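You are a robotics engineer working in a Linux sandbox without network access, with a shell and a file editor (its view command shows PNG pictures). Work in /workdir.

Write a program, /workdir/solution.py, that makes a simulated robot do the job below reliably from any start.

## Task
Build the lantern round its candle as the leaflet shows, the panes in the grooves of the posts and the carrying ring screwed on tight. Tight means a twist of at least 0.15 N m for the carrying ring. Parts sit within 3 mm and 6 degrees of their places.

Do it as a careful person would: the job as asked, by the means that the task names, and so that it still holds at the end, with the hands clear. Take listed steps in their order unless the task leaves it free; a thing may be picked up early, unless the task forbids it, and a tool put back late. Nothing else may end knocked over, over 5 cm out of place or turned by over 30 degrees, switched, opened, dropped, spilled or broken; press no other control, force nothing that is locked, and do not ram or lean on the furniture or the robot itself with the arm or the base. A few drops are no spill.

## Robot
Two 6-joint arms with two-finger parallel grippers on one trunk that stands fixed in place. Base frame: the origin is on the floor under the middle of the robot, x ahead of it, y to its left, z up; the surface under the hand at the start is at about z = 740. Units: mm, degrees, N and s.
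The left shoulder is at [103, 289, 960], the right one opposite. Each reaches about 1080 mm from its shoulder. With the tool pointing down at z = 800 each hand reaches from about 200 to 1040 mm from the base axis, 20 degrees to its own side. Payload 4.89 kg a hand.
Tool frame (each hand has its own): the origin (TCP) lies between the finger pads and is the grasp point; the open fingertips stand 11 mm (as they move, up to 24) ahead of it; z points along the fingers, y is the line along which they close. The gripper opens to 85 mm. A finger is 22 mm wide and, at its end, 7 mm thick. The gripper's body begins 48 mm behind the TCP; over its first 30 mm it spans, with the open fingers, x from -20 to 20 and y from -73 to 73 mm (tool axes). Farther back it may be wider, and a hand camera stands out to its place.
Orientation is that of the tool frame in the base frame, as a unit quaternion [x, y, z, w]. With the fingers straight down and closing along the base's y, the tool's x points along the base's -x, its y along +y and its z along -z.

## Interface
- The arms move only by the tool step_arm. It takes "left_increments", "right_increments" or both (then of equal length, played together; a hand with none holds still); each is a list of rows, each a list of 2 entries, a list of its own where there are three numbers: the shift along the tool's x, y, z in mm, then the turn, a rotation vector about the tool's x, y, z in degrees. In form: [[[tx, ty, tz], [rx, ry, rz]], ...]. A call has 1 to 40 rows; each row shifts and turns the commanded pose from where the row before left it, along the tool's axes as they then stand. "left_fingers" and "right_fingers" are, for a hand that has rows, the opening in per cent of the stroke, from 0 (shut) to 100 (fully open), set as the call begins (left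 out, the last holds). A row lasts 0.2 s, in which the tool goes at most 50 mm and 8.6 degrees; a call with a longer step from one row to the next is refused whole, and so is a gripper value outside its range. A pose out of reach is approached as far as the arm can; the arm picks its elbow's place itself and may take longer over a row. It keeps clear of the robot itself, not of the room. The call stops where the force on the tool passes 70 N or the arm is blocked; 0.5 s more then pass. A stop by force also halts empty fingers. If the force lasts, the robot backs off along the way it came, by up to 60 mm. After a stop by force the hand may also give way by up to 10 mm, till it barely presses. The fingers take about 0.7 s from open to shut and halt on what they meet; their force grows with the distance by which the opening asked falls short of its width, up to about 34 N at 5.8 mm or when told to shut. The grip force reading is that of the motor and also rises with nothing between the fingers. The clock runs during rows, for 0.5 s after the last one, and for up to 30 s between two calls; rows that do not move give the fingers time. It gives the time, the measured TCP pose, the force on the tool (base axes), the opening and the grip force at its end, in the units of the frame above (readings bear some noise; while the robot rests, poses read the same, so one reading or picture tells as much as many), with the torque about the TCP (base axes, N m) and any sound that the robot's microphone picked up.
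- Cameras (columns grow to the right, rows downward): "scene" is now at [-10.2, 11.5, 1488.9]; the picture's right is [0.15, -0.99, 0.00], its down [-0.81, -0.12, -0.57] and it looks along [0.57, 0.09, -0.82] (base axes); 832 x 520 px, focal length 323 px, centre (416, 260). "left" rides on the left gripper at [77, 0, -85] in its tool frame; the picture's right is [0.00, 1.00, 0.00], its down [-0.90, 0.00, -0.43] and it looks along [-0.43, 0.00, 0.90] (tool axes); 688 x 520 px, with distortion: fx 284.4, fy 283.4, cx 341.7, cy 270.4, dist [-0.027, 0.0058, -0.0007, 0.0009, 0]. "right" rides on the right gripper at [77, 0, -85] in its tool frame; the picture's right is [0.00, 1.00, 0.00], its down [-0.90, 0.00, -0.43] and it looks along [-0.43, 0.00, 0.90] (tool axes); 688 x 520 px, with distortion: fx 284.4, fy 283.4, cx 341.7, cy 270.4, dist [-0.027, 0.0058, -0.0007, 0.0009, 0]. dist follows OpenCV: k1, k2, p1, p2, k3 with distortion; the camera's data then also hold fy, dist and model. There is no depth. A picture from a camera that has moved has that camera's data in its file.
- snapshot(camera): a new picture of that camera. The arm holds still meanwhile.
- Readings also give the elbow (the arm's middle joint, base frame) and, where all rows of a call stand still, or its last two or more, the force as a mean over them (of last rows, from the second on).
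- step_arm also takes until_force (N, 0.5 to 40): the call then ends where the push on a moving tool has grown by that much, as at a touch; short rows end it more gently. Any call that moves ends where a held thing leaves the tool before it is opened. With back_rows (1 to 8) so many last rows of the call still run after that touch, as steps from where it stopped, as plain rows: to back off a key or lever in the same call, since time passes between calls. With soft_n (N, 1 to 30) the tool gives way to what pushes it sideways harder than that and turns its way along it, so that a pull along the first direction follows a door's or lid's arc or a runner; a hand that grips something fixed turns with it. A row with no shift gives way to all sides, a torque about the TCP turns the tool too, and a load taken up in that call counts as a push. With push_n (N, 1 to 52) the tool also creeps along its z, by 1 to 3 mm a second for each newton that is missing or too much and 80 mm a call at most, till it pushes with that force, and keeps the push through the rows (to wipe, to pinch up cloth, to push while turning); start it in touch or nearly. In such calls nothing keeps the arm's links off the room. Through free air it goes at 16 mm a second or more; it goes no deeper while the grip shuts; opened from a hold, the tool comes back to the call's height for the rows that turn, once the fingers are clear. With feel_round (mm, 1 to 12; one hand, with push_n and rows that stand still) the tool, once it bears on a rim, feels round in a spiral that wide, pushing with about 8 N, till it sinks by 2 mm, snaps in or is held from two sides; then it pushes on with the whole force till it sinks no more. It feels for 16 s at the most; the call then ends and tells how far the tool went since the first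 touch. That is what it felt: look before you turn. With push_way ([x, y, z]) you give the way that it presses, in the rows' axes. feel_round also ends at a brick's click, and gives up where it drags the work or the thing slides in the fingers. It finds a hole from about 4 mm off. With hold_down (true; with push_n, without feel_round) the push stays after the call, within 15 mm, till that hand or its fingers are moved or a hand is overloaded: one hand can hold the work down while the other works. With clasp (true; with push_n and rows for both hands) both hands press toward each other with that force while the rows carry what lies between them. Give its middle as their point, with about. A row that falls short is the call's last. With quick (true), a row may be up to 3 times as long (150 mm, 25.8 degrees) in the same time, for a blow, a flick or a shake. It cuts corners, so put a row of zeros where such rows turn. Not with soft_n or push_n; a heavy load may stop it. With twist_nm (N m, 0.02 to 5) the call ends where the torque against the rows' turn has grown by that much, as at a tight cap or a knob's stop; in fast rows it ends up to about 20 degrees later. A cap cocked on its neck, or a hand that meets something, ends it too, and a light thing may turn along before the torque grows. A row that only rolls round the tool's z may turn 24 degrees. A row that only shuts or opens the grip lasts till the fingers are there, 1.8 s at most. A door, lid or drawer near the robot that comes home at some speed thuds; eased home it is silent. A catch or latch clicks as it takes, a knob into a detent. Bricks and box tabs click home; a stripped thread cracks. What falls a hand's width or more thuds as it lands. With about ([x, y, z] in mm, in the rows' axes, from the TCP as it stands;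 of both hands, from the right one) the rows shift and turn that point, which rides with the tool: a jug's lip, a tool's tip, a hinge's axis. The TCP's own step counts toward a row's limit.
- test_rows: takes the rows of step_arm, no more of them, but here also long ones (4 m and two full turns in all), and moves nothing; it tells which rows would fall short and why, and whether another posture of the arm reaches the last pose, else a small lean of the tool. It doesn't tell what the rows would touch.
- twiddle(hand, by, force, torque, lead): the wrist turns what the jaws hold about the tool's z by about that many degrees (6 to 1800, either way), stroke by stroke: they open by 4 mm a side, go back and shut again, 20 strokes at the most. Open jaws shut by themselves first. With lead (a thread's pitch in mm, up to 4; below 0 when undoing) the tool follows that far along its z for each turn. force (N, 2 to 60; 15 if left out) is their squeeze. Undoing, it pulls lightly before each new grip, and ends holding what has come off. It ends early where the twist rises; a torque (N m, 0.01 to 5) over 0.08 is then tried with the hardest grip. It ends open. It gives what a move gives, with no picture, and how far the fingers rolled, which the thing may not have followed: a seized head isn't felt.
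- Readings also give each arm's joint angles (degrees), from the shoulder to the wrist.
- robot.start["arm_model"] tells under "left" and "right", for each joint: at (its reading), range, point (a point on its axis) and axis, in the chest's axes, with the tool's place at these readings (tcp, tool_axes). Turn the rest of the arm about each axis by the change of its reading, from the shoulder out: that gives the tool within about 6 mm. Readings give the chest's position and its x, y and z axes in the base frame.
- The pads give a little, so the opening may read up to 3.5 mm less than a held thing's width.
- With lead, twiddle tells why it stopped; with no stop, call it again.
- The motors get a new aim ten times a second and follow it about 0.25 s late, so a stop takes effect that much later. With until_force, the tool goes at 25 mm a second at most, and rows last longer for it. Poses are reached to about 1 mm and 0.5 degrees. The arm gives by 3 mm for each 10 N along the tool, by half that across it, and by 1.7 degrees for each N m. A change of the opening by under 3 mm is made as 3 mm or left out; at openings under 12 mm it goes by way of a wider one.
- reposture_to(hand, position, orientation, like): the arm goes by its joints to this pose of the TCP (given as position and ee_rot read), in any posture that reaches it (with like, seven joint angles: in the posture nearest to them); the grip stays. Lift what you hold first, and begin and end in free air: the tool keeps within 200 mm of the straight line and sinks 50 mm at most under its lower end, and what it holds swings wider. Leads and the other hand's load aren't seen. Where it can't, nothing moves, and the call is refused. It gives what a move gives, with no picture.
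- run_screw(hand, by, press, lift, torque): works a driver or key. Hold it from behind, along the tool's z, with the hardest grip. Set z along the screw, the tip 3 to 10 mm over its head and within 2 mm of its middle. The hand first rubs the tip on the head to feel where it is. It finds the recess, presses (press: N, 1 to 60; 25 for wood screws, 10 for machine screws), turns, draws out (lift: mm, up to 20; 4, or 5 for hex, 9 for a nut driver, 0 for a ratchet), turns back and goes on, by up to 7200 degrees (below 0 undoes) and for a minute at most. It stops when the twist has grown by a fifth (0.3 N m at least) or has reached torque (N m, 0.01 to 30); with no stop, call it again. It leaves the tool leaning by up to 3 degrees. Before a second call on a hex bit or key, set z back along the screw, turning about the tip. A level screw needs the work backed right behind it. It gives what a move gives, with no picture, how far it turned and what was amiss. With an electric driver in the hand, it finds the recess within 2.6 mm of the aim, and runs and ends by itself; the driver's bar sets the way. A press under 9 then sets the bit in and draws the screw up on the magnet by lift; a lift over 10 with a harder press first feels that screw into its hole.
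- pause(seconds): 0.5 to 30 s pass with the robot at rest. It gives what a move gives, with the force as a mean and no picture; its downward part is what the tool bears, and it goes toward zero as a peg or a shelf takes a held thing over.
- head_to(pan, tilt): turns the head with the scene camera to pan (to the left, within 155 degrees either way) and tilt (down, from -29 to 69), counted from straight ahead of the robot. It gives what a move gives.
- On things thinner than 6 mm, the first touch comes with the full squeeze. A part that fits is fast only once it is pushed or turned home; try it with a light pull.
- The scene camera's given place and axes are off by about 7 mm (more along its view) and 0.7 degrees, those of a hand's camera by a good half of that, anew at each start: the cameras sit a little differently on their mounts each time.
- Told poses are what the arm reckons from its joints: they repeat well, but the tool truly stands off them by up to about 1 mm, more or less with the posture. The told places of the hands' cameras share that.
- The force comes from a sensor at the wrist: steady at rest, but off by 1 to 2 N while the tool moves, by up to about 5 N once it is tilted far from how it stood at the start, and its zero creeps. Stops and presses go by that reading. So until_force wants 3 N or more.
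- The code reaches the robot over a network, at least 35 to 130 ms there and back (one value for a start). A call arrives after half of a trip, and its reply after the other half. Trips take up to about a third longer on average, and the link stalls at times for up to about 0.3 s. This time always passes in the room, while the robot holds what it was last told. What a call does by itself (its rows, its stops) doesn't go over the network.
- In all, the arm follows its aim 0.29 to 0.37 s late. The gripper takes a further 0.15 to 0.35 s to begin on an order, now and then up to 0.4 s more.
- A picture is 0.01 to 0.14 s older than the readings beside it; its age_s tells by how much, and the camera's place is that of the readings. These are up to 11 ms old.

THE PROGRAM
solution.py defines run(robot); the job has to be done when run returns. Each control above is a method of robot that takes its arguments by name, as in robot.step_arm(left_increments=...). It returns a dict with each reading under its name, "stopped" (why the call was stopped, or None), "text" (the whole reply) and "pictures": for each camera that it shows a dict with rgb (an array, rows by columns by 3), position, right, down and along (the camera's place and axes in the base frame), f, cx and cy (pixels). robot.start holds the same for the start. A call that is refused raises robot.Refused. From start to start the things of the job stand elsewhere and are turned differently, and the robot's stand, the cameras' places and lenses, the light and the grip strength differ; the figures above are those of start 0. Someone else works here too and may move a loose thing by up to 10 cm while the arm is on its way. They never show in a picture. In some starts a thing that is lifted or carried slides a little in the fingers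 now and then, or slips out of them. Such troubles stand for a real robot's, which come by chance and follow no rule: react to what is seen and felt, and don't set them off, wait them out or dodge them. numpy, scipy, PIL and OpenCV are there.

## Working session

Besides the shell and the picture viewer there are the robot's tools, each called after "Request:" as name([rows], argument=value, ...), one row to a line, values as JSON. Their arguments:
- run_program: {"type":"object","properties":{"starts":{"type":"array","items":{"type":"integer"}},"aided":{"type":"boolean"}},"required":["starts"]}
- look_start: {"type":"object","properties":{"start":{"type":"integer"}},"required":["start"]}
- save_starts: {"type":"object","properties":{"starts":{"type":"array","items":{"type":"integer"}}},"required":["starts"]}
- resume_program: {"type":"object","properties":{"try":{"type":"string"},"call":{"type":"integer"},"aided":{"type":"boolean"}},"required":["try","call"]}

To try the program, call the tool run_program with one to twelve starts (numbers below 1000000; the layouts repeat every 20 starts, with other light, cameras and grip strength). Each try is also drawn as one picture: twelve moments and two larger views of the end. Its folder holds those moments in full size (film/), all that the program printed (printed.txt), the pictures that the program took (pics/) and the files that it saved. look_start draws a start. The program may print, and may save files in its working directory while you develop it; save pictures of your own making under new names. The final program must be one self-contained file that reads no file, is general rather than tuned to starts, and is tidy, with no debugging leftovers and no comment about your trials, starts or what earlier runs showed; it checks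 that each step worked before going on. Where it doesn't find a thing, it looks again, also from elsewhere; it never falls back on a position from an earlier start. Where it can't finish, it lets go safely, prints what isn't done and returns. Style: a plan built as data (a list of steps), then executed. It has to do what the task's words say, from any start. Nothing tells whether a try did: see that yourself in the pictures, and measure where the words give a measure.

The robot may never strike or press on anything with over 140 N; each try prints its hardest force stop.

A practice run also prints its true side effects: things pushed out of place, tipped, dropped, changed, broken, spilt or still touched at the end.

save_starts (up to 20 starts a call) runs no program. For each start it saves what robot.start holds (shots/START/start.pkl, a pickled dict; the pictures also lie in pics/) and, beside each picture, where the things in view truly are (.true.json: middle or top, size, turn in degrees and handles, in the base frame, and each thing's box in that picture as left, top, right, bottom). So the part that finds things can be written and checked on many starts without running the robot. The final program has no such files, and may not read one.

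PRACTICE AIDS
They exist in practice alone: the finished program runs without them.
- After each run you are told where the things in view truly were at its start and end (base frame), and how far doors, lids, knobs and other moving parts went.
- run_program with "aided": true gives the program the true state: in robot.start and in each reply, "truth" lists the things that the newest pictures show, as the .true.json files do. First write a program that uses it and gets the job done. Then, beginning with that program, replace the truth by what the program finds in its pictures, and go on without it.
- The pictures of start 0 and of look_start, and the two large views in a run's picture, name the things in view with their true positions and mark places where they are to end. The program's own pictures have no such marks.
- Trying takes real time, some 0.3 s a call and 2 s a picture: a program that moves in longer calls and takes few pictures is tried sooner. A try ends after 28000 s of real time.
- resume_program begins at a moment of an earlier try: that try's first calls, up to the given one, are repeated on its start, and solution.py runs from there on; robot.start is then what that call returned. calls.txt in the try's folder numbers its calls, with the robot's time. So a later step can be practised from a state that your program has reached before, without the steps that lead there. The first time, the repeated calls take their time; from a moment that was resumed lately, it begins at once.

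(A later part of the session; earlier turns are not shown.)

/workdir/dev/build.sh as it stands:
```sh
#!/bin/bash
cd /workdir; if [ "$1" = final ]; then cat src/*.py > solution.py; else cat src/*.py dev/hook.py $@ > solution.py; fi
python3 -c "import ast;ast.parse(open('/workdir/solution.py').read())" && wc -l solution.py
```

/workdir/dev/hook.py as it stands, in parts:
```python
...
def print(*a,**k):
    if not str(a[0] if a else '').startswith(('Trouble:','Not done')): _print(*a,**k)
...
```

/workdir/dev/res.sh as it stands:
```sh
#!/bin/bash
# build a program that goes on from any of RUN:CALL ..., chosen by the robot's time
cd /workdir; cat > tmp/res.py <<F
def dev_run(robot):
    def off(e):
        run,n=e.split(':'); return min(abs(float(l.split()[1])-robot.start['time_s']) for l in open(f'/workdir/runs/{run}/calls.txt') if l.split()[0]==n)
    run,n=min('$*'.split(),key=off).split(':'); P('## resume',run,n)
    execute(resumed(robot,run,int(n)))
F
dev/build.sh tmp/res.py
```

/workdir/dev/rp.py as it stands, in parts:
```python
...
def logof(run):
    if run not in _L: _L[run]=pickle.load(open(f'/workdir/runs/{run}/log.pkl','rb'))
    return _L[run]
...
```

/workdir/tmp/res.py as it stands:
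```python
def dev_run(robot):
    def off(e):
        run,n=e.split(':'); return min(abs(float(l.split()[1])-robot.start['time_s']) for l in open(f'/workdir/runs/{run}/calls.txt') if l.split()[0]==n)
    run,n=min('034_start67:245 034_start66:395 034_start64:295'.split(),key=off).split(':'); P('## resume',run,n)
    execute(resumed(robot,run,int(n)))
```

```bash
cd /workdir; sed -n 296,314p src/d_motion.py; sed -n 1,75p src/e_bench.py; cat dev/hook.py dev/inject.py dev/cramp.py
```

```text
    def cost(stops):
        points = np.array([pose[:3, 3] for pose in (start, *stops, goal)])
        return length(np.diff(points, axis=0)).sum() + 25 * len(stops)

    def beside(pose):
        return shift(*RANDOM.normal(0, 25, 2), RANDOM.uniform(0, 40)) @ pose if RANDOM.random() < 0.4 else pose

    heights = sorted({start[2, 3] + rise for rise in (0, 25, 60, 110, 170, 250, 340)}
                     | {goal[2, 3] + rise for rise in (0, 25, 60, 110)})
    ways = [[]] + [at_height(start, z) + at_height(goal, z) for z in heights]
    for z in RANDOM.choice(heights, 300):
        corner = (start, goal)[RANDOM.integers(2)].copy()
        mix = RANDOM.uniform(-0.1, 1.1)
        corner[:2, 3] = mix * start[:2, 3] + (1 - mix) * goal[:2, 3] + RANDOM.normal(0, 80, 2)
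        corner[2, 3] = z
        first, last = beside(start), beside(goal)
        stops = [first, *at_height(first, z), *[corner] * (RANDOM.random() < 0.7), *at_height(last, z), last]
        ways.append([stop for stop in stops if stop is not start and stop is not goal])
    return sorted(ways, key=cost)


# ---------------------------------------------------------------- the bench: what is where

BRINK = 24.0      # how near the table's edge the middle of a part may be slid


class Bench:
    def __init__(self, robot):
        self.robot, self.readings = robot, robot.start
        self.arms = [Arm(self, 'left'), Arm(self, 'right')]
        self.head, self.wary = Camera(), False
        self.table = box((400, 1000), (-600, 600), (715, 740))    # rough, until it is measured
        self.base, self.leaflet = Thing('base', BASE), Thing('leaflet', LEAFLET)
        posts, panes = Thing('post holder', POST_HOLDER), Thing('pane holder', PANE_HOLDER)
        self.holders = {POST: posts, PANE: panes}
        self.things = [
            self.leaflet, posts, panes, self.base,
            Thing('roof', ROOF), Thing('candle', CANDLE), Thing('vent hood', HOOD),
            Thing('carrying ring', RING, KINDS[RING].rests[1]),
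            *[Thing('post', POST, slot, support=posts, slack=SLOTTED[POST]) for slot in SLOTS[POST]],
            *[Thing('pane', PANE, slot, support=panes, slack=SLOTTED[PANE]) for slot in SLOTS[PANE]]]
        for thing in self.things:
            thing.pose = shift(z=self.level) @ thing.pose

    def call(self, control, **arguments):
        try:
            reply = getattr(self.robot, control)(**arguments)
        except self.robot.Refused as refusal:
            raise Trouble(f'{control} was refused: {refusal}') from None
        if 'left_position' in reply:
            self.readings = reply
        return reply

    @property
    def level(self):
        return top(self.table)

    def known(self, *but):
        return [thing for thing in self.things if thing.found and thing not in but]

    def riders(self, thing):
        """What stands in or on a thing."""
        on_it = [other for other in self.things if other.support is thing]
        return on_it + [rider for other in on_it for rider in self.riders(other)]

    def obstacles(self, arm, ignore=()):
        """Boxes round all that the arm has to keep off, the room behind and beside the table included.

        The other arm, if ignored, counts as parked. While a part is lost, all low room counts as taken.
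        """
        low, high = corners(self.table).min(0), corners(self.table).max(0)
        room = [shift(z=-1.5) @ self.table,
                box((high[0] + 40, high[0] + 200), (-1500, 1500), (0, 2000)),
                box((0, 1500), (high[1] + 250, high[1] + 400), (0, 2000)),
                box((low[0], 1500), (-1500, low[1] - 100), (0, 950))]
        if self.wary:
            room += [shift(z=LITTER - 20) @ self.table, self.base.pose @ centred(150, 150, (0, 290))]
        things = [grown(thing.boxes, 12 if thing.shape is LEAFLET else 0)
                  for thing in self.known(arm.load, *ignore)]
        other = arm.other.body(arm.other.parking[0] if arm.other in ignore else arm.other.pose)
        return np.vstack([room, *things, grown(other, 8)])

    # ---- pictures

    def picture(self, arm=None):
        """A new picture from a hand's camera or from the head's."""
        name = arm.name if arm else 'scene'
        data = self.call('snapshot', camera=name)['pictures'][name]
        covers = []
        for each in self.arms:
            body = each.body(each.pose)
            covers += [grown(body[6:-1], 2.5)] if each is arm else [grown(body[:6], -13), grown(body[6:], 4)]
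        return Picture(data, arm.camera if arm else self.head, np.vstack(covers), self.bare_table)



# ======== development hooks ========
import pickle, time, traceback, functools, os
np.set_printoptions(suppress=True, precision=1, linewidth=220)
TN={'battery candle':CANDLE,'corner post':POST,'framed pane':PANE,'lantern roof':ROOF,'vent hood':HOOD,'carrying ring':RING,'pane holder':PANE_HOLDER,'post holder':POST_HOLDER,'leaflet':LEAFLET,'lantern base':BASE}
class G: n=0; t=0; truth=[]; job=None; log=[]; states={}; depth=0
_print=print
def print(*a,**k):
    if not str(a[0] if a else '').startswith(('Trouble:','Not done')): _print(*a,**k)
def P(*a):
    line=f'[{G.n:3d} {G.t:5.0f}] '+' '.join(map(str,a))
    if os.environ.get('REPLAY') or str(a[0])[:2] in ('!!','en','BA','RE','##') or getattr(G,'loud',0): print(line[:170],flush=True)
    if not os.environ.get('REPLAY'): open('dev.txt','a').write(line+'\n')
def six(p): return np.r_[p[:3,3],rotation_vector(p)]
def tr(thing):
    T=[t for t in G.truth if TN[t['name']] is thing.shape]
    if not T: return ''
    t=min(T,key=lambda t:length(thing.middle-t['centre'])); return f" true {t['centre']} tilt {t['tilt']} d={thing.middle-t['centre']}"
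class Rec:
    def __init__(s,r): s._r=r; s.start=r.start; s.Refused=r.Refused; G.log.append(('start',None,pack(r.start)))
    def __getattr__(s,name):
        def f(**k):
            G.n+=1
            try: o=getattr(s._r,name)(**k)
            except s.Refused as e: G.log.append((name,None,str(e))); P('REFUSED',e); raise
            if o.get('truth'): G.truth=o['truth']
            G.t=o.get('time_s',G.t); G.log.append((name,k.get('camera'),pack(o),k))
            if o.get('stopped') and 'as much as was asked' not in o['stopped']: P('STOP',o['stopped'][:110])
            if o.get('sound') or o.get('sounds'): P('SOUND',o.get('sound') or o.get('sounds'))
            return o
        return f
def pack(o):
    o=dict(o); o['pictures']={c:{**p,'rgb':cv2.imencode('.png',np.asarray(p['rgb']))[1]} for c,p in (o.get('pictures') or {}).items()}; return o
def wrap(cls,name,before=None,after=None):
    f=getattr(cls,name)
    @functools.wraps(f)
    def g(*a,**k):
        if before:
            m=before(*a,**k)
            if m: P(m)
        try: r=f(*a,**k)
        except Trouble as e:
            if not getattr(e,'shown',0): e.shown=1; P(f'!! {name}: {type(e).__name__} {e}')
            raise
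        if after:
            m=after(r,*a,**k)
            if m: P(m)
        return r
    setattr(cls,name,g)
_agree=agreement
def agreement(pictures,thing,others):
    G.agree=_agree(pictures,thing,others); return G.agree
G.agree=Marks(); G.marks=[]
_measure=measure
def measure(pictures,thing,others,*a,**k):
    r=_measure(pictures,thing,others,*a,**k); G.agree=r[1]; G.marks.append(r[1]); return r
MK=lambda m: f'{m.colours:.2f}/{m.outline:.2f}/{m.clarity:.2f}'
AG=lambda: MK(G.agree)
def state(job):
    b=job.bench; ix=lambda t: None if t is None else b.things.index(t)
    return dict(table=b.table,head=vars(b.head).copy(),things=[(t.pose,t.found,ix(t.support),t.slack) for t in b.things],arms=[dict(aim=a.aim,cam=vars(a.camera).copy(),load=ix(a.load),hold=a.hold,w=a.held_width) for a in b.arms],placed={PLAN.index(s):ix(t) for s,t in job.placed.items()},wary=b.wary,carry=(c:=job.hands.carry) and (b.arms.index(c.arm),ix(c.part),vars(c.grip).copy(),c.goal))
def restore(job,s):
    b=job.bench; th=lambda i: None if i is None else b.things[i]
    b.table=s['table']; vars(b.head).update(s['head'])
    for t,(p,f,u,k) in zip(b.things,s['things']): t.pose,t.found,t.support,t.slack=p,f,th(u),k
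    for a,d in zip(b.arms,s['arms']): a.aim=d['aim']; vars(a.camera).update(d['cam']); a.load=th(d['load']); a.hold=d['hold']; a.held_width=d['w']
    c=s.get('carry'); job.hands.carry=c and Carry(b.arms[c[0]],th(c[1]),Grip(**c[2]),c[3]); b.wary=s.get('wary',False)
    job.placed={PLAN[k]:th(i) for k,i in s['placed'].items()}
def _b_call(b,control,**k):
    if G.job: G.states[G.n]=state(G.job)
wrap(Bench,'call',_b_call)
_init=Job.__init__
def _ji(s,robot): _init(s,robot); G.job=s
Job.__init__=_ji
wrap(Bench,'locate',before=lambda b,t,pics: setattr(G,'was',t.middle),after=lambda r,b,t,pics,*a,**k: f'locate {t.name} {r} {len(pics)}p {t.middle} z.z={t.pose[2,2]:.2f}{tr(t)}' if (G.n>8 and length(G.was-t.middle)>5 or not r) else None)
_cand=Bench.candidates
def _c2(b,t,pics,rests,tumbled=False):
    r=list(_cand(b,t,pics,rests,tumbled))
    if G.n>8: P(f' cand {t.name} {len(pics)}p tumbled={tumbled}',' | '.join(f'{MK(m)} {x.middle.round()} {x.pose[2,2]:.2f}' for x,m in sorted(r,key=lambda e:-e[1].merit)[:2]))
    return r
Bench.candidates=_c2
wrap(Bench,'hunt',before=lambda b,t,*a: f'hunt {t.name} from {t.middle}',after=lambda r,b,t,*a: f'## hunted {t.name} {AG()} {t.middle} z.z={t.pose[2,2]:.2f} in {t.support and t.support.name}{tr(t)}')
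wrap(Bench,'confirm',after=lambda r,b,t,pics,*a,**k: f'confirm {t.name} NO {AG()} {t.middle}{tr(t)}' if not r else f'confirm {t.name} weak {AG()}' if G.agree.worst<.62 else None)
wrap(Bench,'calibrate',after=lambda r,b,a: f'cal {a.name} {np.round(six(a.camera.pose),2)} base {six(r[0])}')
wrap(Bench,'survey',after=lambda r,b: f'survey head {six(b.head.pose)} table {corners(b.table).min(0)} {corners(b.table).max(0)} leaflet {six(b.things[0].pose)}')
wrap(Job,'do',before=lambda j,s: f'== {s.title}')
wrap(Hands,'sight',after=lambda r,j,t,pics: f'sight {MK(G.marks[-1])} {t.middle} tilt {angle(t.pose[:3,2],UP):.1f}{tr(t)}')
wrap(Hands,'grasp',before=lambda j,c: f'take {c.arm.name} {c.part.name} cost {c.grip.cost:.0f} tool tilt {angle((c.part.pose@c.grip.pose)[:3,2],-UP):.0f}',after=lambda r,j,c: f'held {c.arm.opening} F {c.arm.reading("grip_force")} {six(c.arm.hold@c.grip.pose)}')
_fit=fit
def fit(pictures,things,freedoms,*a,**k):
    _fit(pictures,things,freedoms,*a,**k); G.fitted=things[-1].pose; G.pics=pictures
def _rel(arm,pose,g):
    t=arm.load; d=inverse(arm.pose)@pose; return np.r_[(moved(d,t.foot[None])-moved(g,t.foot[None]))[0],rotation_vector(d@inverse(g))]
wrap(Hands,'measure_load',after=lambda r,j,arm,pics,g,*x: f'in hand seen {_rel(arm,G.fitted,g)} used {_rel(arm,arm.load.pose,g)[:3]} ag {MK(_agree(G.pics,replace(arm.load,pose=G.fitted),j.bench.known(arm.load)))}{tr(arm.load)}')
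def _mb(j,arm,seat): G.base=j.bench.base.pose
wrap(Job,'look_at_lantern',_mb,lambda r,j,arm,seat: f'BASE MOVED {six(j.bench.base.pose)}' if j.bench.base.pose is not G.base else None)
wrap(Arm,'feel',after=lambda r,a,goal,force,*x,**k: f'feel {"touch" if r else "free"} z {a.pose[2,3]:.1f} left {length(goal[:3,3]-a.pose[:3,3]):.1f} F {a.reading("wrist_force")}' if r or a.load else None)
wrap(Hands,'lower',after=lambda r,h,c,p,d,pr: None if r else f'miss {p}')
wrap(Hands,'sound',before=lambda h,c: setattr(G,'z',c.part.pose[2,3]),after=lambda r,h,c: f'sounded {c.part.pose[2,3]-G.z:.1f} tips {bottom(c.arm.pose@hand_boxes(c.grip.width))-h.bench.level-c.part.pose[2,3]+G.z:.1f}')
wrap(Hands,'slide',before=lambda h,t: f'## slide {t.name} {t.middle}',after=lambda r,h,t: f'## slid to {t.middle}')
wrap(Job,'straighten',before=lambda j,a: '## straighten')
wrap(Hands,'lay',before=lambda h,t,*a: f'lay {t.name}')
wrap(Hands,'hand_over',before=lambda h,t,*a: f'## hand over {t.name}')
wrap(Job,'check',after=lambda r,j,s,t,pics: f'check {r} {MK(G.marks[-2])} free {MK(G.marks[-1])}{tr(t)}')
wrap(Arm,'follow',after=lambda r,a,path,*x,**k: f'twist {a.reading("moment")[2]:.2f} roll {a.posture(a.pose)[1]:.0f} z {a.pose[2,3]:.1f} o {a.opening}' if k.get('rest')==2 or 'twist_nm' in k else None)
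for _c,_n in ((Arm,'travel'),(Arm,'park'),(Arm,'line'),(Job,'set_in'),(Job,'screw'),(Job,'fetch'),(Job,'watch'),(Job,'find_lost')): wrap(_c,_n)
_run=run
def run(robot):
    t0=time.time()
    try: (globals().get('dev_run') or _run)(Rec(robot))
    except Exception: traceback.print_exc(file=__import__('sys').stdout)
    finally:
        if not os.environ.get('REPLAY'): pickle.dump((G.log,G.states),open('log.pkl','wb'))
        P('end; placed',G.job and len(G.job.placed),'real',round(time.time()-t0),'cpu',round(time.process_time()))
def resumed(robot,run,n):
    import glob
    log,states=pickle.load(open(f'/workdir/runs/{run}/log.pkl','rb'))
    last=next(e[2] for e in log[n::-1] if isinstance(e[2],dict) and 'left_position' in e[2])
    robot.start={**log[0][2],**last}
    G.log[:]=log[:n+1]; G.states.update({k:v for k,v in states.items() if k<=n}); G.n=n
    job=Job(robot); restore(job,states[n]); return job
def execute(job):
    for step in PLAN:
        if step not in job.placed and not job.persist(job.do,step): break
    job.stand_down()
# forced drops for practising the recovery
_set_in=Job.set_in
def _inj(job,step,carry):
    rng=G.__dict__.get('rng') or np.random.default_rng(int(abs(job.bench.base.pose[:2,3].sum())*1000)); G.rng=rng
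    done=G.__dict__.get('injected') or {}; G.injected=done
    if done.get(step,0)<1 and rng.random()<CHANCE.get(carry.part.name,0):
        done[step]=1; arm=carry.arm
        path=arm.route(job.hover(carry)@inverse(arm.hold)); f=rng.uniform(0.1,1)
        arm.follow(path[:max(1,int(f*len(path)))])
        P(f'## DROP {carry.part.name} at {f:.2f} {carry.part.middle}')
        arm.play(np.array([arm.aim]*6),carry.grip.width+14)
        lost,arm.load=arm.load,None; lost.found=False
        raise Trouble('dropped')
    done[step]=1
    return _set_in(job,step,carry)
Job.set_in=_inj
# pushes the ring against a wall of the lantern before its step
_do=Job.do
def _cramp(job,step):
    if step.screwed and not getattr(G,'cramped',0):
        b,h=job.bench,job.hands; part=next(t for t in b.things if t.shape is RING)
        rng=np.random.default_rng(int(abs(b.base.pose[:2,3].sum())*1000))
        for _ in range(200):
            wall=b.base.pose@turn(z=90*rng.integers(4))@shift(66,rng.uniform(-30,30),0); wall[2,3]=b.level
            stage=wall@shift(110)@turn(z=rng.choice([90,-90])+rng.uniform(-15,15))@shift(24)@KINDS[RING].rests[1]
            if clearance((stage@RING.boxes)[None],np.vstack([t.boxes for t in b.known(part)]))[0]<35: continue
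            carry=h.choose(part,stage@RING.alike,8)
            if not carry: continue
            far=110-19-rng.uniform(6,16)
            opts=[(arm,wall@shift(110+19+12,0,2.5)@turn(z=f)@DOWN@turn(y=s*45)@shift(11*s,0,-fingertip(14))) for arm in b.arms for f,s in ((0,1),(180,-1))]
            lane=shift(*-wall[:3,0]*(far+6))
            opts=[(a,t) for a,t in opts if a.room(np.array([t@shift(z=-40),t,lane@t]),14,ignore=[part,a.other]).min()>2.5]
            if opts: break
        else:
            G.cramped=1; P('## no cramp'); return _do(job,step)
        h.put_down(carry,Thing('x',RING),8); G.cramped=1
        arm,tool=opts[0]
        arm.travel(tool@shift(z=-40),14); arm.line(tool); arm.feel(lane@tool,6,5.); arm.line(arm.aim@shift(z=-60))
        part.pose=lane@part.pose; part.found=False; P('## cramped',part.middle); arm.rise()
    return _do(job,step)
Job.do=_cramp
```

```bash
cd /workdir; dev/res.sh 043_start72:233 043_start73:363 043_start76:395 043_start79:356; ls runs | tail -30; cat dev/rp.py
```

```text
2196 solution.py
037_start101
037_start102
037_start103
037_start104
037_start105
037_start106
037_start107
037_start108
037_start109
037_start110
037_start111
038_start100
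038_start106
038_start109
039_start3
040_start3
041_start3
042_start3
043_start72
043_start73
043_start74
043_start75
043_start76
043_start77
043_start78
043_start79
043_start80
043_start81
043_start82
043_start83
"""Offline: rebuild the job at a call of a logged run."""
import os, pickle, glob, sys
os.environ['REPLAY']='1'
src=''.join(open(f).read() for f in sorted(glob.glob('/workdir/src/*.py')))+open('/workdir/dev/hook.py').read()
exec(compile(src,'sol','exec'),globals())
def unpack(o):
    o=dict(o); o['pictures']={c:{**p,'rgb':cv2.imdecode(p['rgb'],cv2.IMREAD_UNCHANGED)} for c,p in (o.get('pictures') or {}).items()}; return o
class Fake:
    class Refused(Exception): pass
    def __init__(s,log,n):
        s.log,s.n=log,n; s.start=unpack(log[0][2])
    def __getattr__(s,name):
        def f(**k):
            s.n+=1; e=s.log[s.n]
            assert e[0]==name,(s.n,e[0],name)
            if e[2].get('truth'): G.truth=e[2]['truth']
            return unpack(e[2])
        return f
_L={}
def logof(run):
    if run not in _L: _L[run]=pickle.load(open(f'/workdir/runs/{run}/log.pkl','rb'))
    return _L[run]
def at(run,n):
    """job as it was just before call n+1"""
    log,states=logof(run)
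    job=Job(Fake(log,n)); restore(job,states[n]); G.job=None
    job.bench.readings=next(e[2] for e in log[n::-1] if isinstance(e[2],dict) and 'left_position' in e[2])
    return job
def snaps(run): return [(i,e[1]) for i,e in enumerate(logof(run)[0]) if e[0]=='snapshot']
def pic(run,n,job=None):
    j=at(run,n-1); cam=logof(run)[0][n][1]
    arm={'left':j.bench.arms[0],'right':j.bench.arms[1]}.get(cam)
    return j.bench.picture(arm)
def overlay(p,things,others=(),crop=None,scale=2,reach=None,gain=1.0):
    im=np.clip(p.rgb*gain,0,255).astype(np.uint8)
    if crop is None:
        px=np.vstack([p.project(moved(t.pose,t.shape.points)) for t in things]); lo=np.maximum(px.min(0)-15,0).astype(int); hi=np.minimum(px.max(0)+15,im.shape[1::-1]).astype(int); crop=(*lo,*hi)
    x0,y0,x1,y1=crop; im=cv2.resize(im[y0:y1,x0:x1],None,fx=scale,fy=scale,interpolation=cv2.INTER_CUBIC)
    for t in things:
        e=visible_edges(p,t,others)
        for q,o in zip(p.project(e[0]),e[3]):
            cv2.circle(im,tuple((((q-(x0,y0))+0.5)*scale-0.5).round().astype(int).tolist()),1,(255,0,0) if o else (0,255,255),-1)
    return im
def grid(ims,name,cols=None):
    cols=cols or len(ims); rows=[]
    for k in range(0,len(ims),cols):
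        r=ims[k:k+cols]; h=max(i.shape[0] for i in r); rows.append(np.hstack([np.pad(i,((0,h-i.shape[0]),(0,4),(0,0))) for i in r]))
    w=max(r.shape[1] for r in rows); cv2.imwrite(f'/workdir/tmp/{name}.png',np.vstack([np.pad(r,((0,4),(0,w-r.shape[1]),(0,0))) for r in rows])[...,::-1])
def why(arm,pose,opening=None):
    b=arm.bench
    body=arm.body(pose[None],opening,arm.carried())[0]
    names=['table','wall','left','right']+['w1','w2']*b.wary+[t.name for t in b.known(arm.load) for _ in t.shape.boxes]+['other%d'%i for i in range(16)]
    obs=b.obstacles(arm)
    g=separations(body,obs)
    i,j=np.unravel_index(g.argmin(),g.shape)
    return f'easy {arm.posture(pose)[0]} roll {arm.posture(pose)[1]:.0f} gap {g.min():.1f} box {i} {names[j]}'
```

Request:
resume_program(try="043_start72", call=233, aided=true)

```text
start 72: the program ran to its end; ended at 865 s after 73 calls; force stops 1, the hardest at 70 N; side effects: pressed on garage walls with the arm or base; picture: runs/044_start72/film.png
truly, at the start (base frame, mm): battery candle middle [363.0, 42.0, 784.0], turned 119.0 degrees; corner post middle [347.0, 286.0, 838.0], turned -89.0 degrees; corner post middle [348.0, 238.0, 838.0], turned -89.0 degrees; corner post middle [349.0, 190.0, 838.0], turned -89.0 degrees; corner post middle [349.0, 142.0, 838.0], turned -89.0 degrees; framed pane middle [558.0, 247.0, 818.0], turned 25.0 degrees; framed pane middle [574.0, 212.0, 818.0], turned 25.0 degrees; framed pane middle [595.0, 167.0, 818.0], turned 25.0 degrees; framed pane middle [611.0, 132.0, 818.0], turned 25.0 degrees; lantern roof middle [463.0, -473.0, 778.0], turned 62.0 degrees; vent hood middle [425.0, -170.0, 745.0], turned -76.0 degrees; carrying ring middle [333.0,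 -136.0, 748.0], turned -32.0 degrees; pane holder middle [584.0, 189.0, 752.0], turned -65.0 degrees; leaflet middle [742.0, -320.0, 873.0], turned -107.0 degrees; post holder middle [348.0, 214.0, 754.0], turned -89.0 degrees; lantern base middle [490.0, -50.0, 757.0], turned -90.0 degrees
truly, at the end (base frame, mm): battery candle middle [491.0, -50.0, 811.0], turned 139.0 degrees; corner post middle [441.0, 0.0, 836.0], turned -90.0 degrees; corner post middle [541.0, -1.0, 836.0], turned -1.0 degrees; corner post middle [441.0, -100.0, 836.0], turned -1.0 degrees; corner post middle [541.0, -101.0, 836.0], turned -1.0 degrees; framed pane middle [559.0, 247.0, 818.0], turned 24.0 degrees; framed pane middle [295.0, 506.0, 742.0], turned -140.0 degrees; framed pane middle [541.0, -51.0, 836.0], turned 90.0 degrees; framed pane middle [490.0, -100.0, 836.0], turned -1.0 degrees; lantern roof middle [463.0, -473.0, 778.0], turned 62.0 degrees; vent hood middle [425.0, -170.0, 745.0], turned -76.0 degrees; carrying ring middle [333.0, -136.0, 748.0], turned -32.0 degrees; post holder middle [288.0, 385.0, 754.0], turned -50.0 degrees
[  0     0] ## resume 043_start72 233
[233     0] ## hand over pane
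[233     0] ## slide pane [331.6  21.7 742.8]
[240   633] !! sight: Trouble the pane is not where it was seen
[251   677] ## hunted pane 0.68/0.95/0.76 [370.4  76.3 742.8] z.z=-0.00 in None true [370.0, 76.0, 742.0] tilt 90 d=[0.4 0.3 0.8]
[251   677] ## hand over pane
[251   677] ## slide pane [370.4  76.3 742.8]
[259   720] !! sight: Trouble the pane has moved
[260   724] ## hand over pane
[260   724] ## slide pane [439.5 358.8 742.8]
[266   750] !! sight: Trouble the pane has moved
[267   754] ## hand over pane
[267   754] ## slide pane [316.9 467.9 742.8]
[274   776] ## slid to [295.2 506.7 742.8]
[280   803] !! follow: Trouble the left arm was stopped: stopped in row 4 (left hand): the arm was blocked (upper arm on something outside); the commanded pose is now the
[285   821] !! sight: Trouble the pane is not where it was seen
[286   830] !! follow: Trouble the left arm was stopped: its aim is out of reach
[288   838] !! follow: Trouble the left arm was stopped: its aim is out of reach
[289   839] !! follow: Trouble the left arm was stopped: its aim is out of reach
[290   842] !! follow: Trouble the left arm was stopped: its aim is out of reach
[291   842] !! follow: Trouble the left arm was stopped: its aim is out of reach
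[292   845] !! follow: Trouble the left arm was stopped: its aim is out of reach
[293   846] !! follow: Trouble the left arm was stopped: its aim is out of reach
[294   848] !! follow: Trouble the left arm was stopped: its aim is out of reach
[295   849] !! follow: Trouble the left arm was stopped: its aim is out of reach
[296   850] !! follow: Trouble the left arm was stopped: its aim is out of reach
[297   852] !! follow: Trouble the left arm was stopped: its aim is out of reach
[298   853] !! follow: Trouble the left arm was stopped: its aim is out of reach
[299   854] !! follow: Trouble the left arm was stopped: its aim is out of reach
[300   857] !! follow: Trouble the left arm was stopped: its aim is out of reach
[301   858] !! follow: Trouble the left arm was stopped: its aim is out of reach
[302   859] !! follow: Trouble the left arm was stopped: its aim is out of reach
[303   860] !! follow: Trouble the left arm was stopped: its aim is out of reach
[304   860] !! follow: Trouble the left arm was stopped: its aim is out of reach
[305   862] !! follow: Trouble the left arm was stopped: its aim is out of reach
[306   865] end; placed 7 real 309 cpu 82
```

Request:
resume_program(try="043_start73", call=363, aided=true)

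```text
start 73: the program ran to its end; ended at 1270 s after 121 calls; force stops 0; side effects: none; picture: runs/045_start73/film.png
truly, at the start (base frame, mm): battery candle middle [379.0, 60.0, 784.0], turned 56.0 degrees; corner post middle [401.0, 403.0, 838.0], turned -98.0 degrees; corner post middle [394.0, 355.0, 838.0], turned -98.0 degrees; corner post middle [388.0, 308.0, 838.0], turned -98.0 degrees; corner post middle [381.0, 260.0, 838.0], turned -98.0 degrees; framed pane middle [616.0, 365.0, 818.0], turned 34.0 degrees; framed pane middle [638.0, 333.0, 818.0], turned 34.0 degrees; framed pane middle [665.0, 292.0, 818.0], turned 34.0 degrees; framed pane middle [686.0, 260.0, 818.0], turned 34.0 degrees; lantern roof middle [508.0, -294.0, 778.0], turned 18.0 degrees; vent hood middle [369.0, -44.0, 745.0], turned -137.0 degrees; carrying ring middle [552.0, -33.0, 748.0], turned 78.0 degrees; pane holder middle [651.0, 313.0, 752.0], turned -56.0 degrees; post holder middle [391.0, 332.0, 754.0], turned -98.0 degrees; lantern base middle [540.0, 100.0, 757.0], turned -90.0 degrees
truly, at the end (base frame, mm): battery candle middle [540.0, 99.0, 811.0], turned 80.0 degrees; corner post middle [490.0, 150.0, 836.0], turned -91.0 degrees; corner post middle [590.0, 150.0, 836.0], turned 179.0 degrees; corner post middle [490.0, 50.0, 836.0], turned 179.0 degrees; corner post middle [590.0, 50.0, 836.0], turned -1.0 degrees; framed pane middle [541.0, 150.0, 836.0], turned -1.0 degrees; framed pane middle [490.0, 101.0, 836.0], turned 89.0 degrees; framed pane middle [590.0, 99.0, 836.0], turned 89.0 degrees; framed pane middle [539.0, 50.0, 836.0], turned -1.0 degrees; lantern roof middle [540.0, 100.0, 945.0], turned -1.0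 degrees; vent hood middle [540.0, 100.0, 970.0], turned -137.0 degrees; carrying ring middle [540.0, 100.0, 1001.0], turned 128.0 degrees; post holder middle [391.0, 332.0, 754.0], turned -98.0 degrees
[  0     0] ## resume 043_start73 363
[363     0] ## slide carrying ring [524.3 191.9 749.3]
[371   964] ## slid to [532.7 247.2 749.3]
[484  1270] end; placed 12 real 518 cpu 94
```

View /workdir/runs/044_start72/film.png

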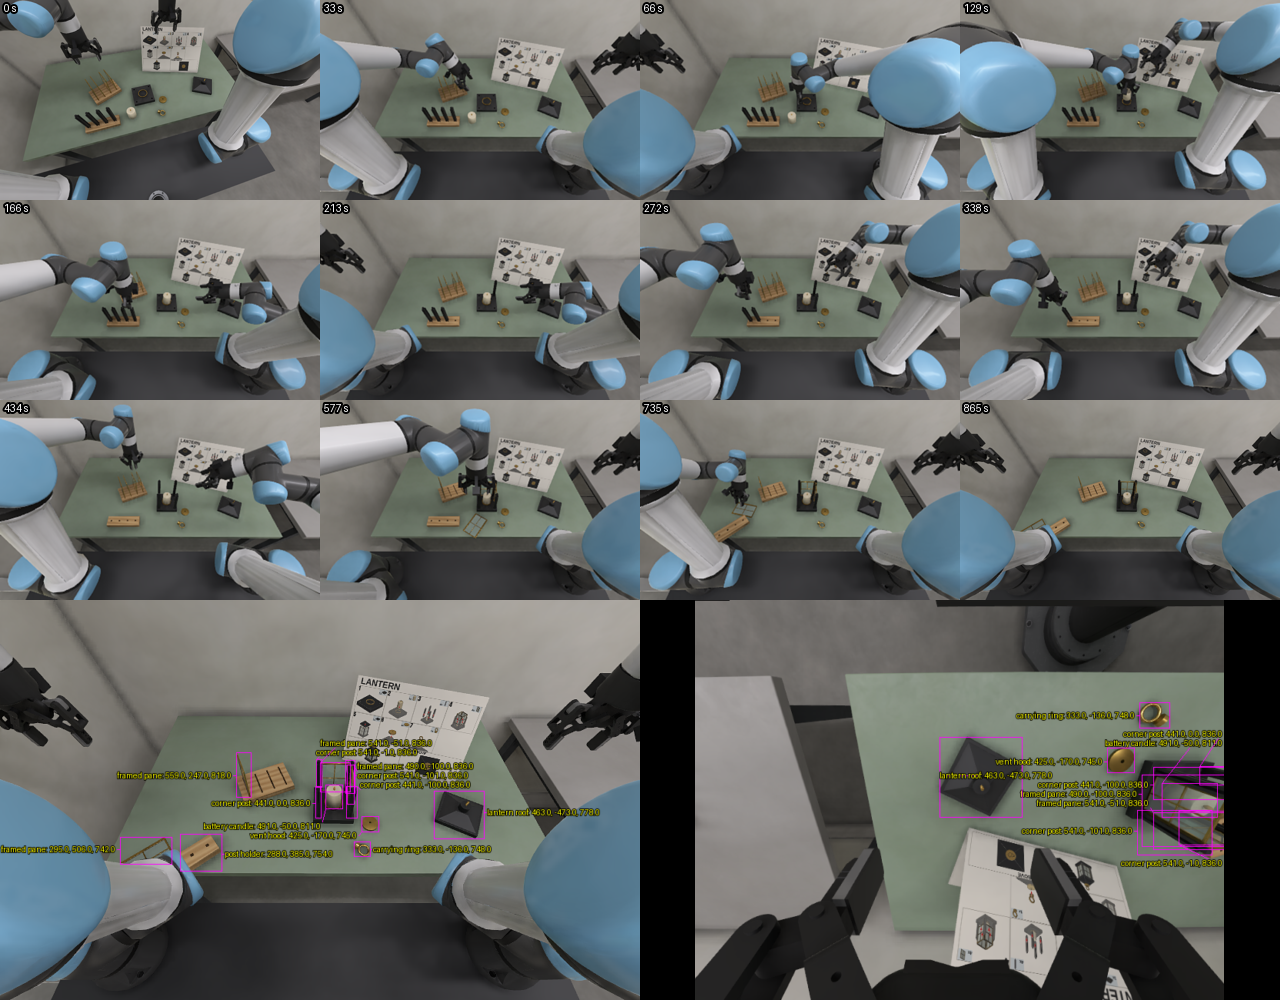

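```bash
cd /workdir; cat runs/044_start72/dev.txt | cut -c1-220 | head -70; cat runs/045_start73/dev.txt | cut -c1-200 | head -20
```

```text
[  0     0] ## resume 043_start72 233
[233     0] == slide the near pane down its grooves
[233     0] ## hand over pane
[233     0] lay pane
[233     0] ## slide pane [331.6  21.7 742.8]
[235   618] feel touch z 769.7 left 5.8 F [ 0.5  0.4 -1.4]
[237   628] STOP stopped in row 7 (left hand): the force on the tool passed its limit at 70 N (the readings are from after the 
[240   633]  cand pane 1p tumbled=False 0.00/0.00/0.00 [638. 140. 743.] -0.00 | 0.00/0.00/0.00 [629. 172. 743.] -0.00
[240   633] locate pane False 1p [441.6 401.7 742.8] z.z=-0.00 true [558.0, 247.0, 818.0] tilt 3 d=[-116.4  154.7  -75.2]
[240   633] !! sight: Trouble the pane is not where it was seen
[241   637] == slide the near pane down its grooves
[241   637] hunt pane from [441.6 401.7 742.8]
[247   649]  cand pane 3p tumbled=False 0.60/0.92/0.69 [370.  76. 743.] 0.00
[247   649]  cand pane 3p tumbled=True 
[251   677] ## hunted pane 0.68/0.95/0.76 [370.4  76.3 742.8] z.z=-0.00 in None true [370.0, 76.0, 742.0] tilt 90 d=[0.4 0.3 0.8]
[251   677] ## hand over pane
[251   677] lay pane
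[251   677] ## slide pane [370.4  76.3 742.8]
[253   700] feel touch z 769.9 left 6.0 F [1.  0.3 1.6]
[259   720]  cand pane 1p tumbled=False 0.74/0.85/0.76 [439. 359. 743.] -0.00
[259   720] locate pane True 1p [439.5 358.8 742.8] z.z=0.00 true [440.0, 358.0, 742.0] tilt 90 d=[-0.5  0.8  0.8]
[259   720] !! sight: Trouble the pane has moved
[260   724] == slide the near pane down its grooves
[260   724] ## hand over pane
[260   724] lay pane
[260   724] ## slide pane [439.5 358.8 742.8]
[262   740] feel touch z 769.7 left 5.9 F [ 1.4 -0.1  2.7]
[266   750]  cand pane 1p tumbled=False 0.78/0.85/0.73 [317. 468. 743.] 0.00
[266   750] locate pane True 1p [316.9 467.9 742.8] z.z=0.00 true [317.0, 468.0, 742.0] tilt 90 d=[-0.1 -0.1  0.8]
[266   750] !! sight: Trouble the pane has moved
[267   754] == slide the near pane down its grooves
[267   754] ## hand over pane
[267   754] lay pane
[267   754] ## slide pane [316.9 467.9 742.8]
[269   768] feel touch z 770.0 left 6.2 F [ 1.3  0.8 -0.3]
[274   776] sight 0.86/0.99/0.84 [295.2 506.7 742.8] tilt 90.0 true [295.0, 506.0, 742.0] tilt 90 d=[0.2 0.7 0.8]
[274   776] ## slid to [295.2 506.7 742.8]
[276   784] take left pane cost 80 tool tilt 90
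[278   792]  cand pane 1p tumbled=False 0.09/0.55/0.19 [394. 136. 743.] 0.00 | 0.00/0.00/0.00 [401. 119. 743.] 0.00
[278   792] sight 0.62/0.69/0.32 [294.3 509.5 742.8] tilt 90.0 true [295.0, 506.0, 742.0] tilt 90 d=[-0.7  3.5  0.8]
[278   792]  cand post holder 1p tumbled=False 0.61/0.03/0.01 [288.  81. 755.] 1.00 | 0.70/0.03/0.01 [ 433. -367.  755.] 1.00
[278   792] locate post holder False 1p [348.5 214.9 754.8] z.z=1.00 true [288.0, 385.0, 754.0] tilt 0 d=[  60.5 -170.1    0.8]
[278   792]  cand pane holder 1p tumbled=False 0.50/0.73/0.53 [756. -21. 814.] 1.00 | 0.44/0.70/0.49 [ 941. -209.  814.] 1.00
[278   792] locate pane holder False 1p [585.3 190.1 752.8] z.z=1.00
[279   800] STOP stopped in row 4 (left hand): the arm was blocked (upper arm on something outside); the commanded pose is now 
[280   803] STOP stopped in row 4 (left hand): the arm was blocked (upper arm on something outside); the commanded pose is now 
[280   803] !! follow: Trouble the left arm was stopped: stopped in row 4 (left hand): the arm was blocked (upper arm on something outside); the commanded pose is now the measured one
[281   804] STOP stopped in row 2 (left hand): the arm was blocked; the commanded pose is now the measured one
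[281   804] feel touch z 747.4 left 260.7 F [ 0.8  2.2 -5.8]
[281   804] == slide the near pane down its grooves
[283   817] take left pane cost 80 tool tilt 90
[285   821]  cand pane 1p tumbled=False 
[285   821] locate pane False 1p [294.3 509.5 742.8] z.z=0.00 true [295.0, 506.0, 742.0] tilt 90 d=[-0.7  3.5  0.8]
[285   821] !! sight: Trouble the pane is not where it was seen
[286   830] !! follow: Trouble the left arm was stopped: its aim is out of reach
[286   830] == slide the near pane down its grooves
[286   830] hunt pane from [294.3 509.5 742.8]
[288   838] !! follow: Trouble the left arm was stopped: its aim is out of reach
[289   839] !! follow: Trouble the left arm was stopped: its aim is out of reach
[289   839] == slide the near pane down its grooves
[289   839] hunt pane from [294.3 509.5 742.8]
[290   842] !! follow: Trouble the left arm was stopped: its aim is out of reach
[291   842] !! follow: Trouble the left arm was stopped: its aim is out of reach
[291   842] == slide the near pane down its grooves
[291   842] hunt pane from [294.3 509.5 742.8]
[292   845] !! follow: Trouble the left arm was stopped: its aim is out of reach
[293   846] !! follow: Trouble the left arm was stopped: its aim is out of reach
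[293   846] == slide the near pane down its grooves
[293   846] hunt pane from [294.3 509.5 742.8]
[294   848] !! follow: Trouble the left arm was stopped: its aim is out of reach
[  0     0] ## resume 043_start73 363
[363     0] == screw the carrying ring on tight
[363     0] lay carrying ring
[363     0] ## slide carrying ring [524.3 191.9 749.3]
[365   955] feel touch z 774.4 left 9.2 F [ 1.9  0.  -1. ]
[371   964]  cand carrying ring 1p tumbled=False 0.93/0.58/0.31 [533. 247. 749.] -0.22 | 0.70/0.35/0.13 [529. 246. 749.] -0.22
[371   964] locate carrying ring True 1p [532.7 247.2 749.3] z.z=-0.22 true [531.0, 247.0, 748.0] tilt 102 d=[1.7 0.2 1.3]
[371   964] sight 0.93/0.58/0.31 [532.7 247.2 749.3] tilt 102.6 true [531.0, 247.0, 748.0] tilt 102 d=[1.7 0.2 1.3]
[371   964] ## slid to [532.7 247.2 749.3]
[371   964] lay carrying ring
[371   964] take left carrying ring cost 440 tool tilt 0
[373   998]  cand carrying ring 1p tumbled=False 0.96/0.56/0.34 [533. 246. 749.] -0.22 | 0.55/0.34/0.13 [528. 246. 749.] -0.22
[373   998] sight 0.97/0.57/0.36 [533.3 246.3 749.3] tilt 102.6 true [531.0, 247.0, 748.0] tilt 102 d=[ 2.3 -0.7  1.3]
[375  1007]  cand carrying ring 2p tumbled=False 0.97/0.60/0.40 [533. 246. 749.] -0.22 | 0.87/0.42/0.29 [532. 244. 749.] -0.22
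[375  1007] sight 0.98/0.60/0.40 [533.1 246.3 749.3] tilt 102.6 true [531.0, 247.0, 748.0] tilt 102 d=[ 2.1 -0.7  1.3]
[378  1018] feel touch z 761.3 left 5.6 F [ 0.8 -0.2 -0.1]
[379  1020] sounded 0.3 tips 1.3
[380  1022] held 37.6 F 21.9 [-0.4 -0.  -2.8 -0.   0.2 -0. ]
[384  1038] in hand seen [ 2.5 -0.6 -2.   0.1 -0.5 -0.3] used [ 1.7 -0.4 -2.1] ag 0.98/0.80/0.70 true [439.0, -131.0, 796.0] tilt 102 d=[ 0.4 -0.6  3.7]
[386  1043] feel free z 778.6 left 0.8 F [ 1.  -0.2 -1.2]
```

```bash
cd /workdir; cat > tmp/q.py <<'E'
exec(open('/workdir/dev/rp.py').read())
log,states=logof('044_start72')
for n in list(range(234,240))+list(range(252,259))+list(range(261,265))+list(range(268,273))+list(range(277,287)):
    e=log[n]
    if e[0]!='step_arm': print(n,e[0]); continue
    o,k=e[2],e[3]; side='left' if 'left_increments' in k else 'right'
    rows=np.array(k[side+'_increments'])
    aim=states[n]['arms'][0]['aim'] if n in states else None
    print(n,side,len(rows),{a:b for a,b in k.items() if 'incr' not in a and a!='push_way'},'t',o['time_s'],'pos',np.round(o[side+'_position']),'rot',np.round(Rotation.from_quat(o[side+'_ee_rot']).as_rotvec(degrees=True)),'F',np.round(o[side+'_wrist_force']),'j',np.round(o[side+'_joint angles']),'el',np.round(o[side+'_elbow']),(o['stopped'] or '')[:60])
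print(log[237][2]['text'][:900]); print(log[254][2]['text'][:700]); print(log[279][2]['text'][:500]); print(log[286][2]['text'][:700])
E
python3 tmp/q.py
```

```text
234 left 8 {'left_fingers': 42.35294117647059} t 612.1 pos [332.  22. 834.] rot [ 79. 136. -17.] F [ 0.  1. -2.] j [ 34.  14.   0. 142. 179.  79. -24.] el [ 142.  357. 1372.] 
235 left 24 {'until_force': 3} t 617.6 pos [332.  20. 769.] rot [ 79. 136. -17.] F [ 0.  0. -1.] j [ 34.  28.   0. 142. 193.  79. -24.] el [ 220.  304. 1336.] stopped in row 24 (left hand): the force on the tool changed
236 left 40 {'push_n': 9} t 626.3 pos [442. 310. 765.] rot [-79. 136.  17.] F [-1. -5.  9.] j [ 11.  23.   0. 143. 175. 113.  69.] el [ 225.  382. 1350.] 
237 left 9 {'push_n': 9} t 628.3 pos [452. 363. 765.] rot [-77. 138.  16.] F [ 0. -0.  4.] j [  1.  24.   0. 145. 182. 111.  57.] el [ 232.  409. 1349.] stopped in row 7 (left hand): the force on the tool passed i
238 left 6 {} t 630.3 pos [452. 362. 815.] rot [-77. 138.  16.] F [ 0. -0.  0.] j [  2.  13.   0. 145. 170. 111.  57.] el [ 153.  411. 1375.] 
239 left 7 {'left_fingers': 100.0} t 632.6 pos [450. 406. 929.] rot [-87. 157.   0.] F [ 0. -0. -0.] j [-18.  -9.   0. 131. 122.  90.  40.] el [   1.  394. 1380.] 
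252 left 16 {'left_fingers': 42.35294117647059} t 695.0 pos [370.  76. 834.] rot [  -0. -155.   -0.] F [1. 1. 1.] j [ 25.  20.   0. 114. 110.  80.  23.] el [ 186.  352. 1360.] 
253 left 24 {'until_force': 3} t 700.5 pos [370.  76. 769.] rot [  -0. -155.   -0.] F [1. 0. 2.] j [ 26.  27.   0. 116. 120.  80.  23.] el [ 229.  332. 1340.] stopped in row 24 (left hand): the force on the tool changed
254 left 40 {'push_n': 9} t 709.2 pos [449. 364. 769.] rot [128. -99.  28.] F [ 1. -5.  9.] j [-28.  16.   0. 145. 154.  66.  75.] el [ 163.  468. 1370.] 
255 left 19 {'push_n': 9} t 713.8 pos [293. 496. 765.] rot [  32. -152.    7.] F [ 4. -2.  8.] j [-43.   8.   0. 146. 131.  97. -17.] el [ 111.  457. 1380.] 
256 left 4 {} t 715.5 pos [293. 496. 765.] rot [  32. -152.    7.] F [ 5. -2.  8.] j [-43.   8.   0. 146. 131.  98. -17.] el [ 111.  457. 1380.] 
257 left 6 {} t 717.4 pos [292. 496. 813.] rot [  32. -152.    7.] F [ 0.  0. -0.] j [-42.  -1.   0. 144. 119.  98. -17.] el [  58.  409. 1385.] 
258 left 7 {'left_fingers': 100.0} t 719.7 pos [303. 494. 929.] rot [-38. 176.   0.] F [ 1.  0. -0.] j [-49. -37.   0. 146. 109.  90. -25.] el [-103.  223. 1300.] 
261 left 11 {'left_fingers': 42.35294117647059} t 735.0 pos [440. 359. 835.] rot [ -40. -151.   -9.] F [1. 0. 2.] j [ -3.  13.   0. 123. 115. 103. -30.] el [ 157.  418. 1374.] 
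262 left 24 {'until_force': 3} t 740.5 pos [439. 360. 769.] rot [ -40. -151.   -9.] F [ 1. -0.  3.] j [ -3.  22.   0. 126. 126. 103. -30.] el [ 216.  421. 1355.] stopped in row 24 (left hand): the force on the tool changed
263 left 22 {'push_n': 9} t 745.6 pos [296. 480. 769.] rot [  77. -138.   18.] F [ 6. -0.  9.] j [-52.   5.   0. 150. 130.  87.   6.] el [  87.  443. 1384.] 
264 left 6 {} t 747.6 pos [294. 480. 817.] rot [  76. -138.   17.] F [ 0.  0. -2.] j [-52.  -6.   0. 147. 116.  87.   6.] el [  38.  381. 1383.] 
268 left 7 {'left_fingers': 42.35294117647059} t 762.6 pos [317. 467. 833.] rot [  79. -136.   17.] F [ 1.  1. -1.] j [-47.  -7.   0. 144. 113.  85.  12.] el [  32.  379. 1382.] 
269 left 24 {'until_force': 3} t 768.0 pos [316. 466. 770.] rot [  79. -136.   17.] F [ 1.  1. -0.] j [-47.   6.   0. 148. 130.  85.  12.] el [  96.  448. 1383.] stopped in row 24 (left hand): the force on the tool changed
270 left 5 {'push_n': 9} t 769.8 pos [294. 505. 769.] rot [  79. -136.   18.] F [ 2. -4. 10.] j [-55.   6.   0. 148. 129.  88.   4.] el [  90.  452. 1383.] 
271 left 6 {} t 771.8 pos [293. 506. 816.] rot [  79. -136.   17.] F [ 1.  1. -2.] j [-55.  -4.   0. 145. 116.  88.   5.] el [  49.  391. 1384.] 
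272 left 4 {} t 773.3 pos [293. 506. 816.] rot [  79. -136.   17.] F [ 1.  1. -2.] j [-55.  -4.   0. 145. 116.  88.   5.] el [  49.  392. 1384.] 
277 left 33 {'left_fingers': 20.0} t 791.6 pos [208. 578. 767.] rot [86. 31. 31.] F [ 1.  2. -6.] j [-114.   46.    0.  132.   88.   74.   90.] el [ -57.  699. 1258.] 
278 snapshot
279 left 4 {'until_force': 10} t 800.4 pos [207. 580. 745.] rot [87. 31. 31.] F [ 0.  2. -6.] j [-114.   49.    0.  131.   91.   74.   90.] el [ -65.  717. 1238.] stopped in row 4 (left hand): the arm was blocked (upper arm
280 left 4 {} t 802.8 pos [203. 581. 746.] rot [87. 31. 31.] F [ 1.  2. -6.] j [-114.   49.    0.  131.   90.   75.   90.] el [ -67.  715. 1238.] stopped in row 4 (left hand): the arm was blocked (upper arm
281 left 40 {'until_force': 12} t 804.3 pos [204. 577. 747.] rot [87. 31. 31.] F [ 1.  2. -6.] j [-115.   49.    0.  132.   91.   75.   90.] el [ -67.  714. 1240.] stopped in row 2 (left hand): the arm was blocked; the comma
282 left 32 {'left_fingers': 100.0} t 811.9 pos [ 401.  518. 1119.] rot [   0. -180.    0.] F [ 1.  1. -0.] j [-38. -23.   0. 111.  88.  90. -38.] el [ -64.  314. 1352.] 
283 right 19 {'right_fingers': 100.0} t 817.0 pos [ 575. -128. 1042.] rot [-147.   48.   62.] F [ 2.  0. -3.] j [   5.   28.    0.   70.   61.   62. -149.] el [ 262. -395. 1333.] 
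284 left 16 {'left_fingers': 20.0} t 821.0 pos [207. 576. 767.] rot [ -38.  104. -104.] F [ 1.  2. -6.] j [-115.   45.    0.  133.   88.   74.  -90.] el [ -61.  697. 1259.] 
285 snapshot
286 left 40 {'until_force': 12} t 830.3 pos [207. 576. 921.] rot [ -38.  104. -104.] F [ 0.  2. -6.] j [-115.   17.    0.  134.   62.   74.  -90.] el [  13.  538. 1366.] 
time_s: 628.3
left_position: [451.6, 362.6, 765.4]
left_ee_rot: [-0.475, 0.855, 0.102, 0.184]
left_wrist_force: [0.1, -0.3, 3.6]
left_moment: [0.0, 0.08, 0.06]
left_opening: 36.0
left_grip_force: 0.1
left_joint angles: [1.3, 23.9, 0.0, 145.4, 182.2, 110.8, 57.1]
left_elbow: [232.0, 409.1, 1348.9]
right_position: [397.5, -519.0, 1121.1]
right_ee_rot: [0.003, 1.0, -0.002, -0.001]
right_wrist_force: [0.8, 0.1, -1.0]
right_moment: [-0.01, 0.12, 0.01]
right_opening: 85.3
right_grip_force: 0.0
right_joint angles: [-38.6, -23.1, 0.0, 111.3, 88.3, 90.2, -38.1]
right_elbow: [-66.0, -311.0, 1351.1]
left joints allow a turn about the tool's z of: [230.0, -110.0]
chest position: [0.1, 0.0, 959.9]
chest axes: [[1.0, 0.0, -0.0001], [0.0, 1.0, 0.0001], [0.0001, -0.0001, 1.0]]
head pan, tilt: [0.1, 54.9]
stops so far: 1, the hardest at 70 N
stopped in row 7 (left hand): the force on the tool passed its 
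time_s: 709.2
left_position: [449.4, 364.0, 769.0]
left_ee_rot: [0.771, -0.599, 0.171, 0.136]
left_wrist_force: [1.2, -5.4, 9.1]
left_moment: [-0.25, 0.24, 0.08]
left_opening: 36.8
left_grip_force: 1.0
left_joint angles: [-28.3, 15.5, 0.0, 145.2, 153.9, 65.6, 74.6]
left_elbow: [163.1, 468.0, 1369.9]
right_position: [397.3, -519.2, 1121.2]
right_ee_rot: [0.004, 1.0, -0.002, 0.0]
right_wrist_force: [1.2, 0.6, -1.3]
right_moment: [-0.09, 0.18, 0.01]
right_opening: 85.3
right_grip_force: 0.0
right_joint angles: [-38.6, -23.1, 0.0, 111.3, 88.3, 90.2, -38.2]
right_elbow: [-66.0, -311.0, 1351.1]
left joints allow a turn about the tool's z of: [250.0, -100.0]
chest position: [-0.1, -0.1, 959.9]
ches
time_s: 800.4
left_position: [206.7, 580.2, 745.1]
left_ee_rot: [0.668, 0.239, 0.243, 0.661]
left_wrist_force: [0.4, 2.1, -5.8]
left_moment: [-0.57, -0.52, -0.26]
left_opening: 16.8
left_grip_force: 0.0
left_joint angles: [-114.1, 49.2, 0.1, 131.1, 90.6, 74.3, 89.6]
left_elbow: [-65.3, 717.0, 1238.0]
right_position: [344.3, -106.8, 1042.7]
right_ee_rot: [-0.195, 0.903, 0.082, 0.373]
right_wrist_force: [-1.1, -0.2, -0.3]
right_moment: [0.08, -0.18, 0.04]
right_opening: 85.3
right_grip_force: 0.1

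time_s: 830.3
left_position: [207.0, 576.3, 920.6]
left_ee_rot: [-0.244, 0.664, -0.663, 0.246]
left_wrist_force: [0.4, 2.0, -6.5]
left_moment: [-0.64, -0.59, -0.26]
left_opening: 17.2
left_grip_force: 0.1
left_joint angles: [-114.9, 17.4, 0.1, 134.3, 61.7, 74.4, -90.2]
left_elbow: [12.9, 538.0, 1365.8]
left hand out of reach, approached as far as the arm can: row 32 (row 32: the arm would meet the robot's body; short by 3.0 mm and 0.0 degrees)
right_position: [575.2, -128.1, 1042.4]
right_ee_rot: [0.878, -0.284, -0.367, -0.116]
right_wrist_force: [1.5, 0.2, -3.2]
right_moment: [0.12, 0.49, 0.1]
right_opening: 85.3
right_grip_force: 0.2
right_joint angles: [5.0, 28.5, 0.0, 70.3, 61.3, 62.5, -
```

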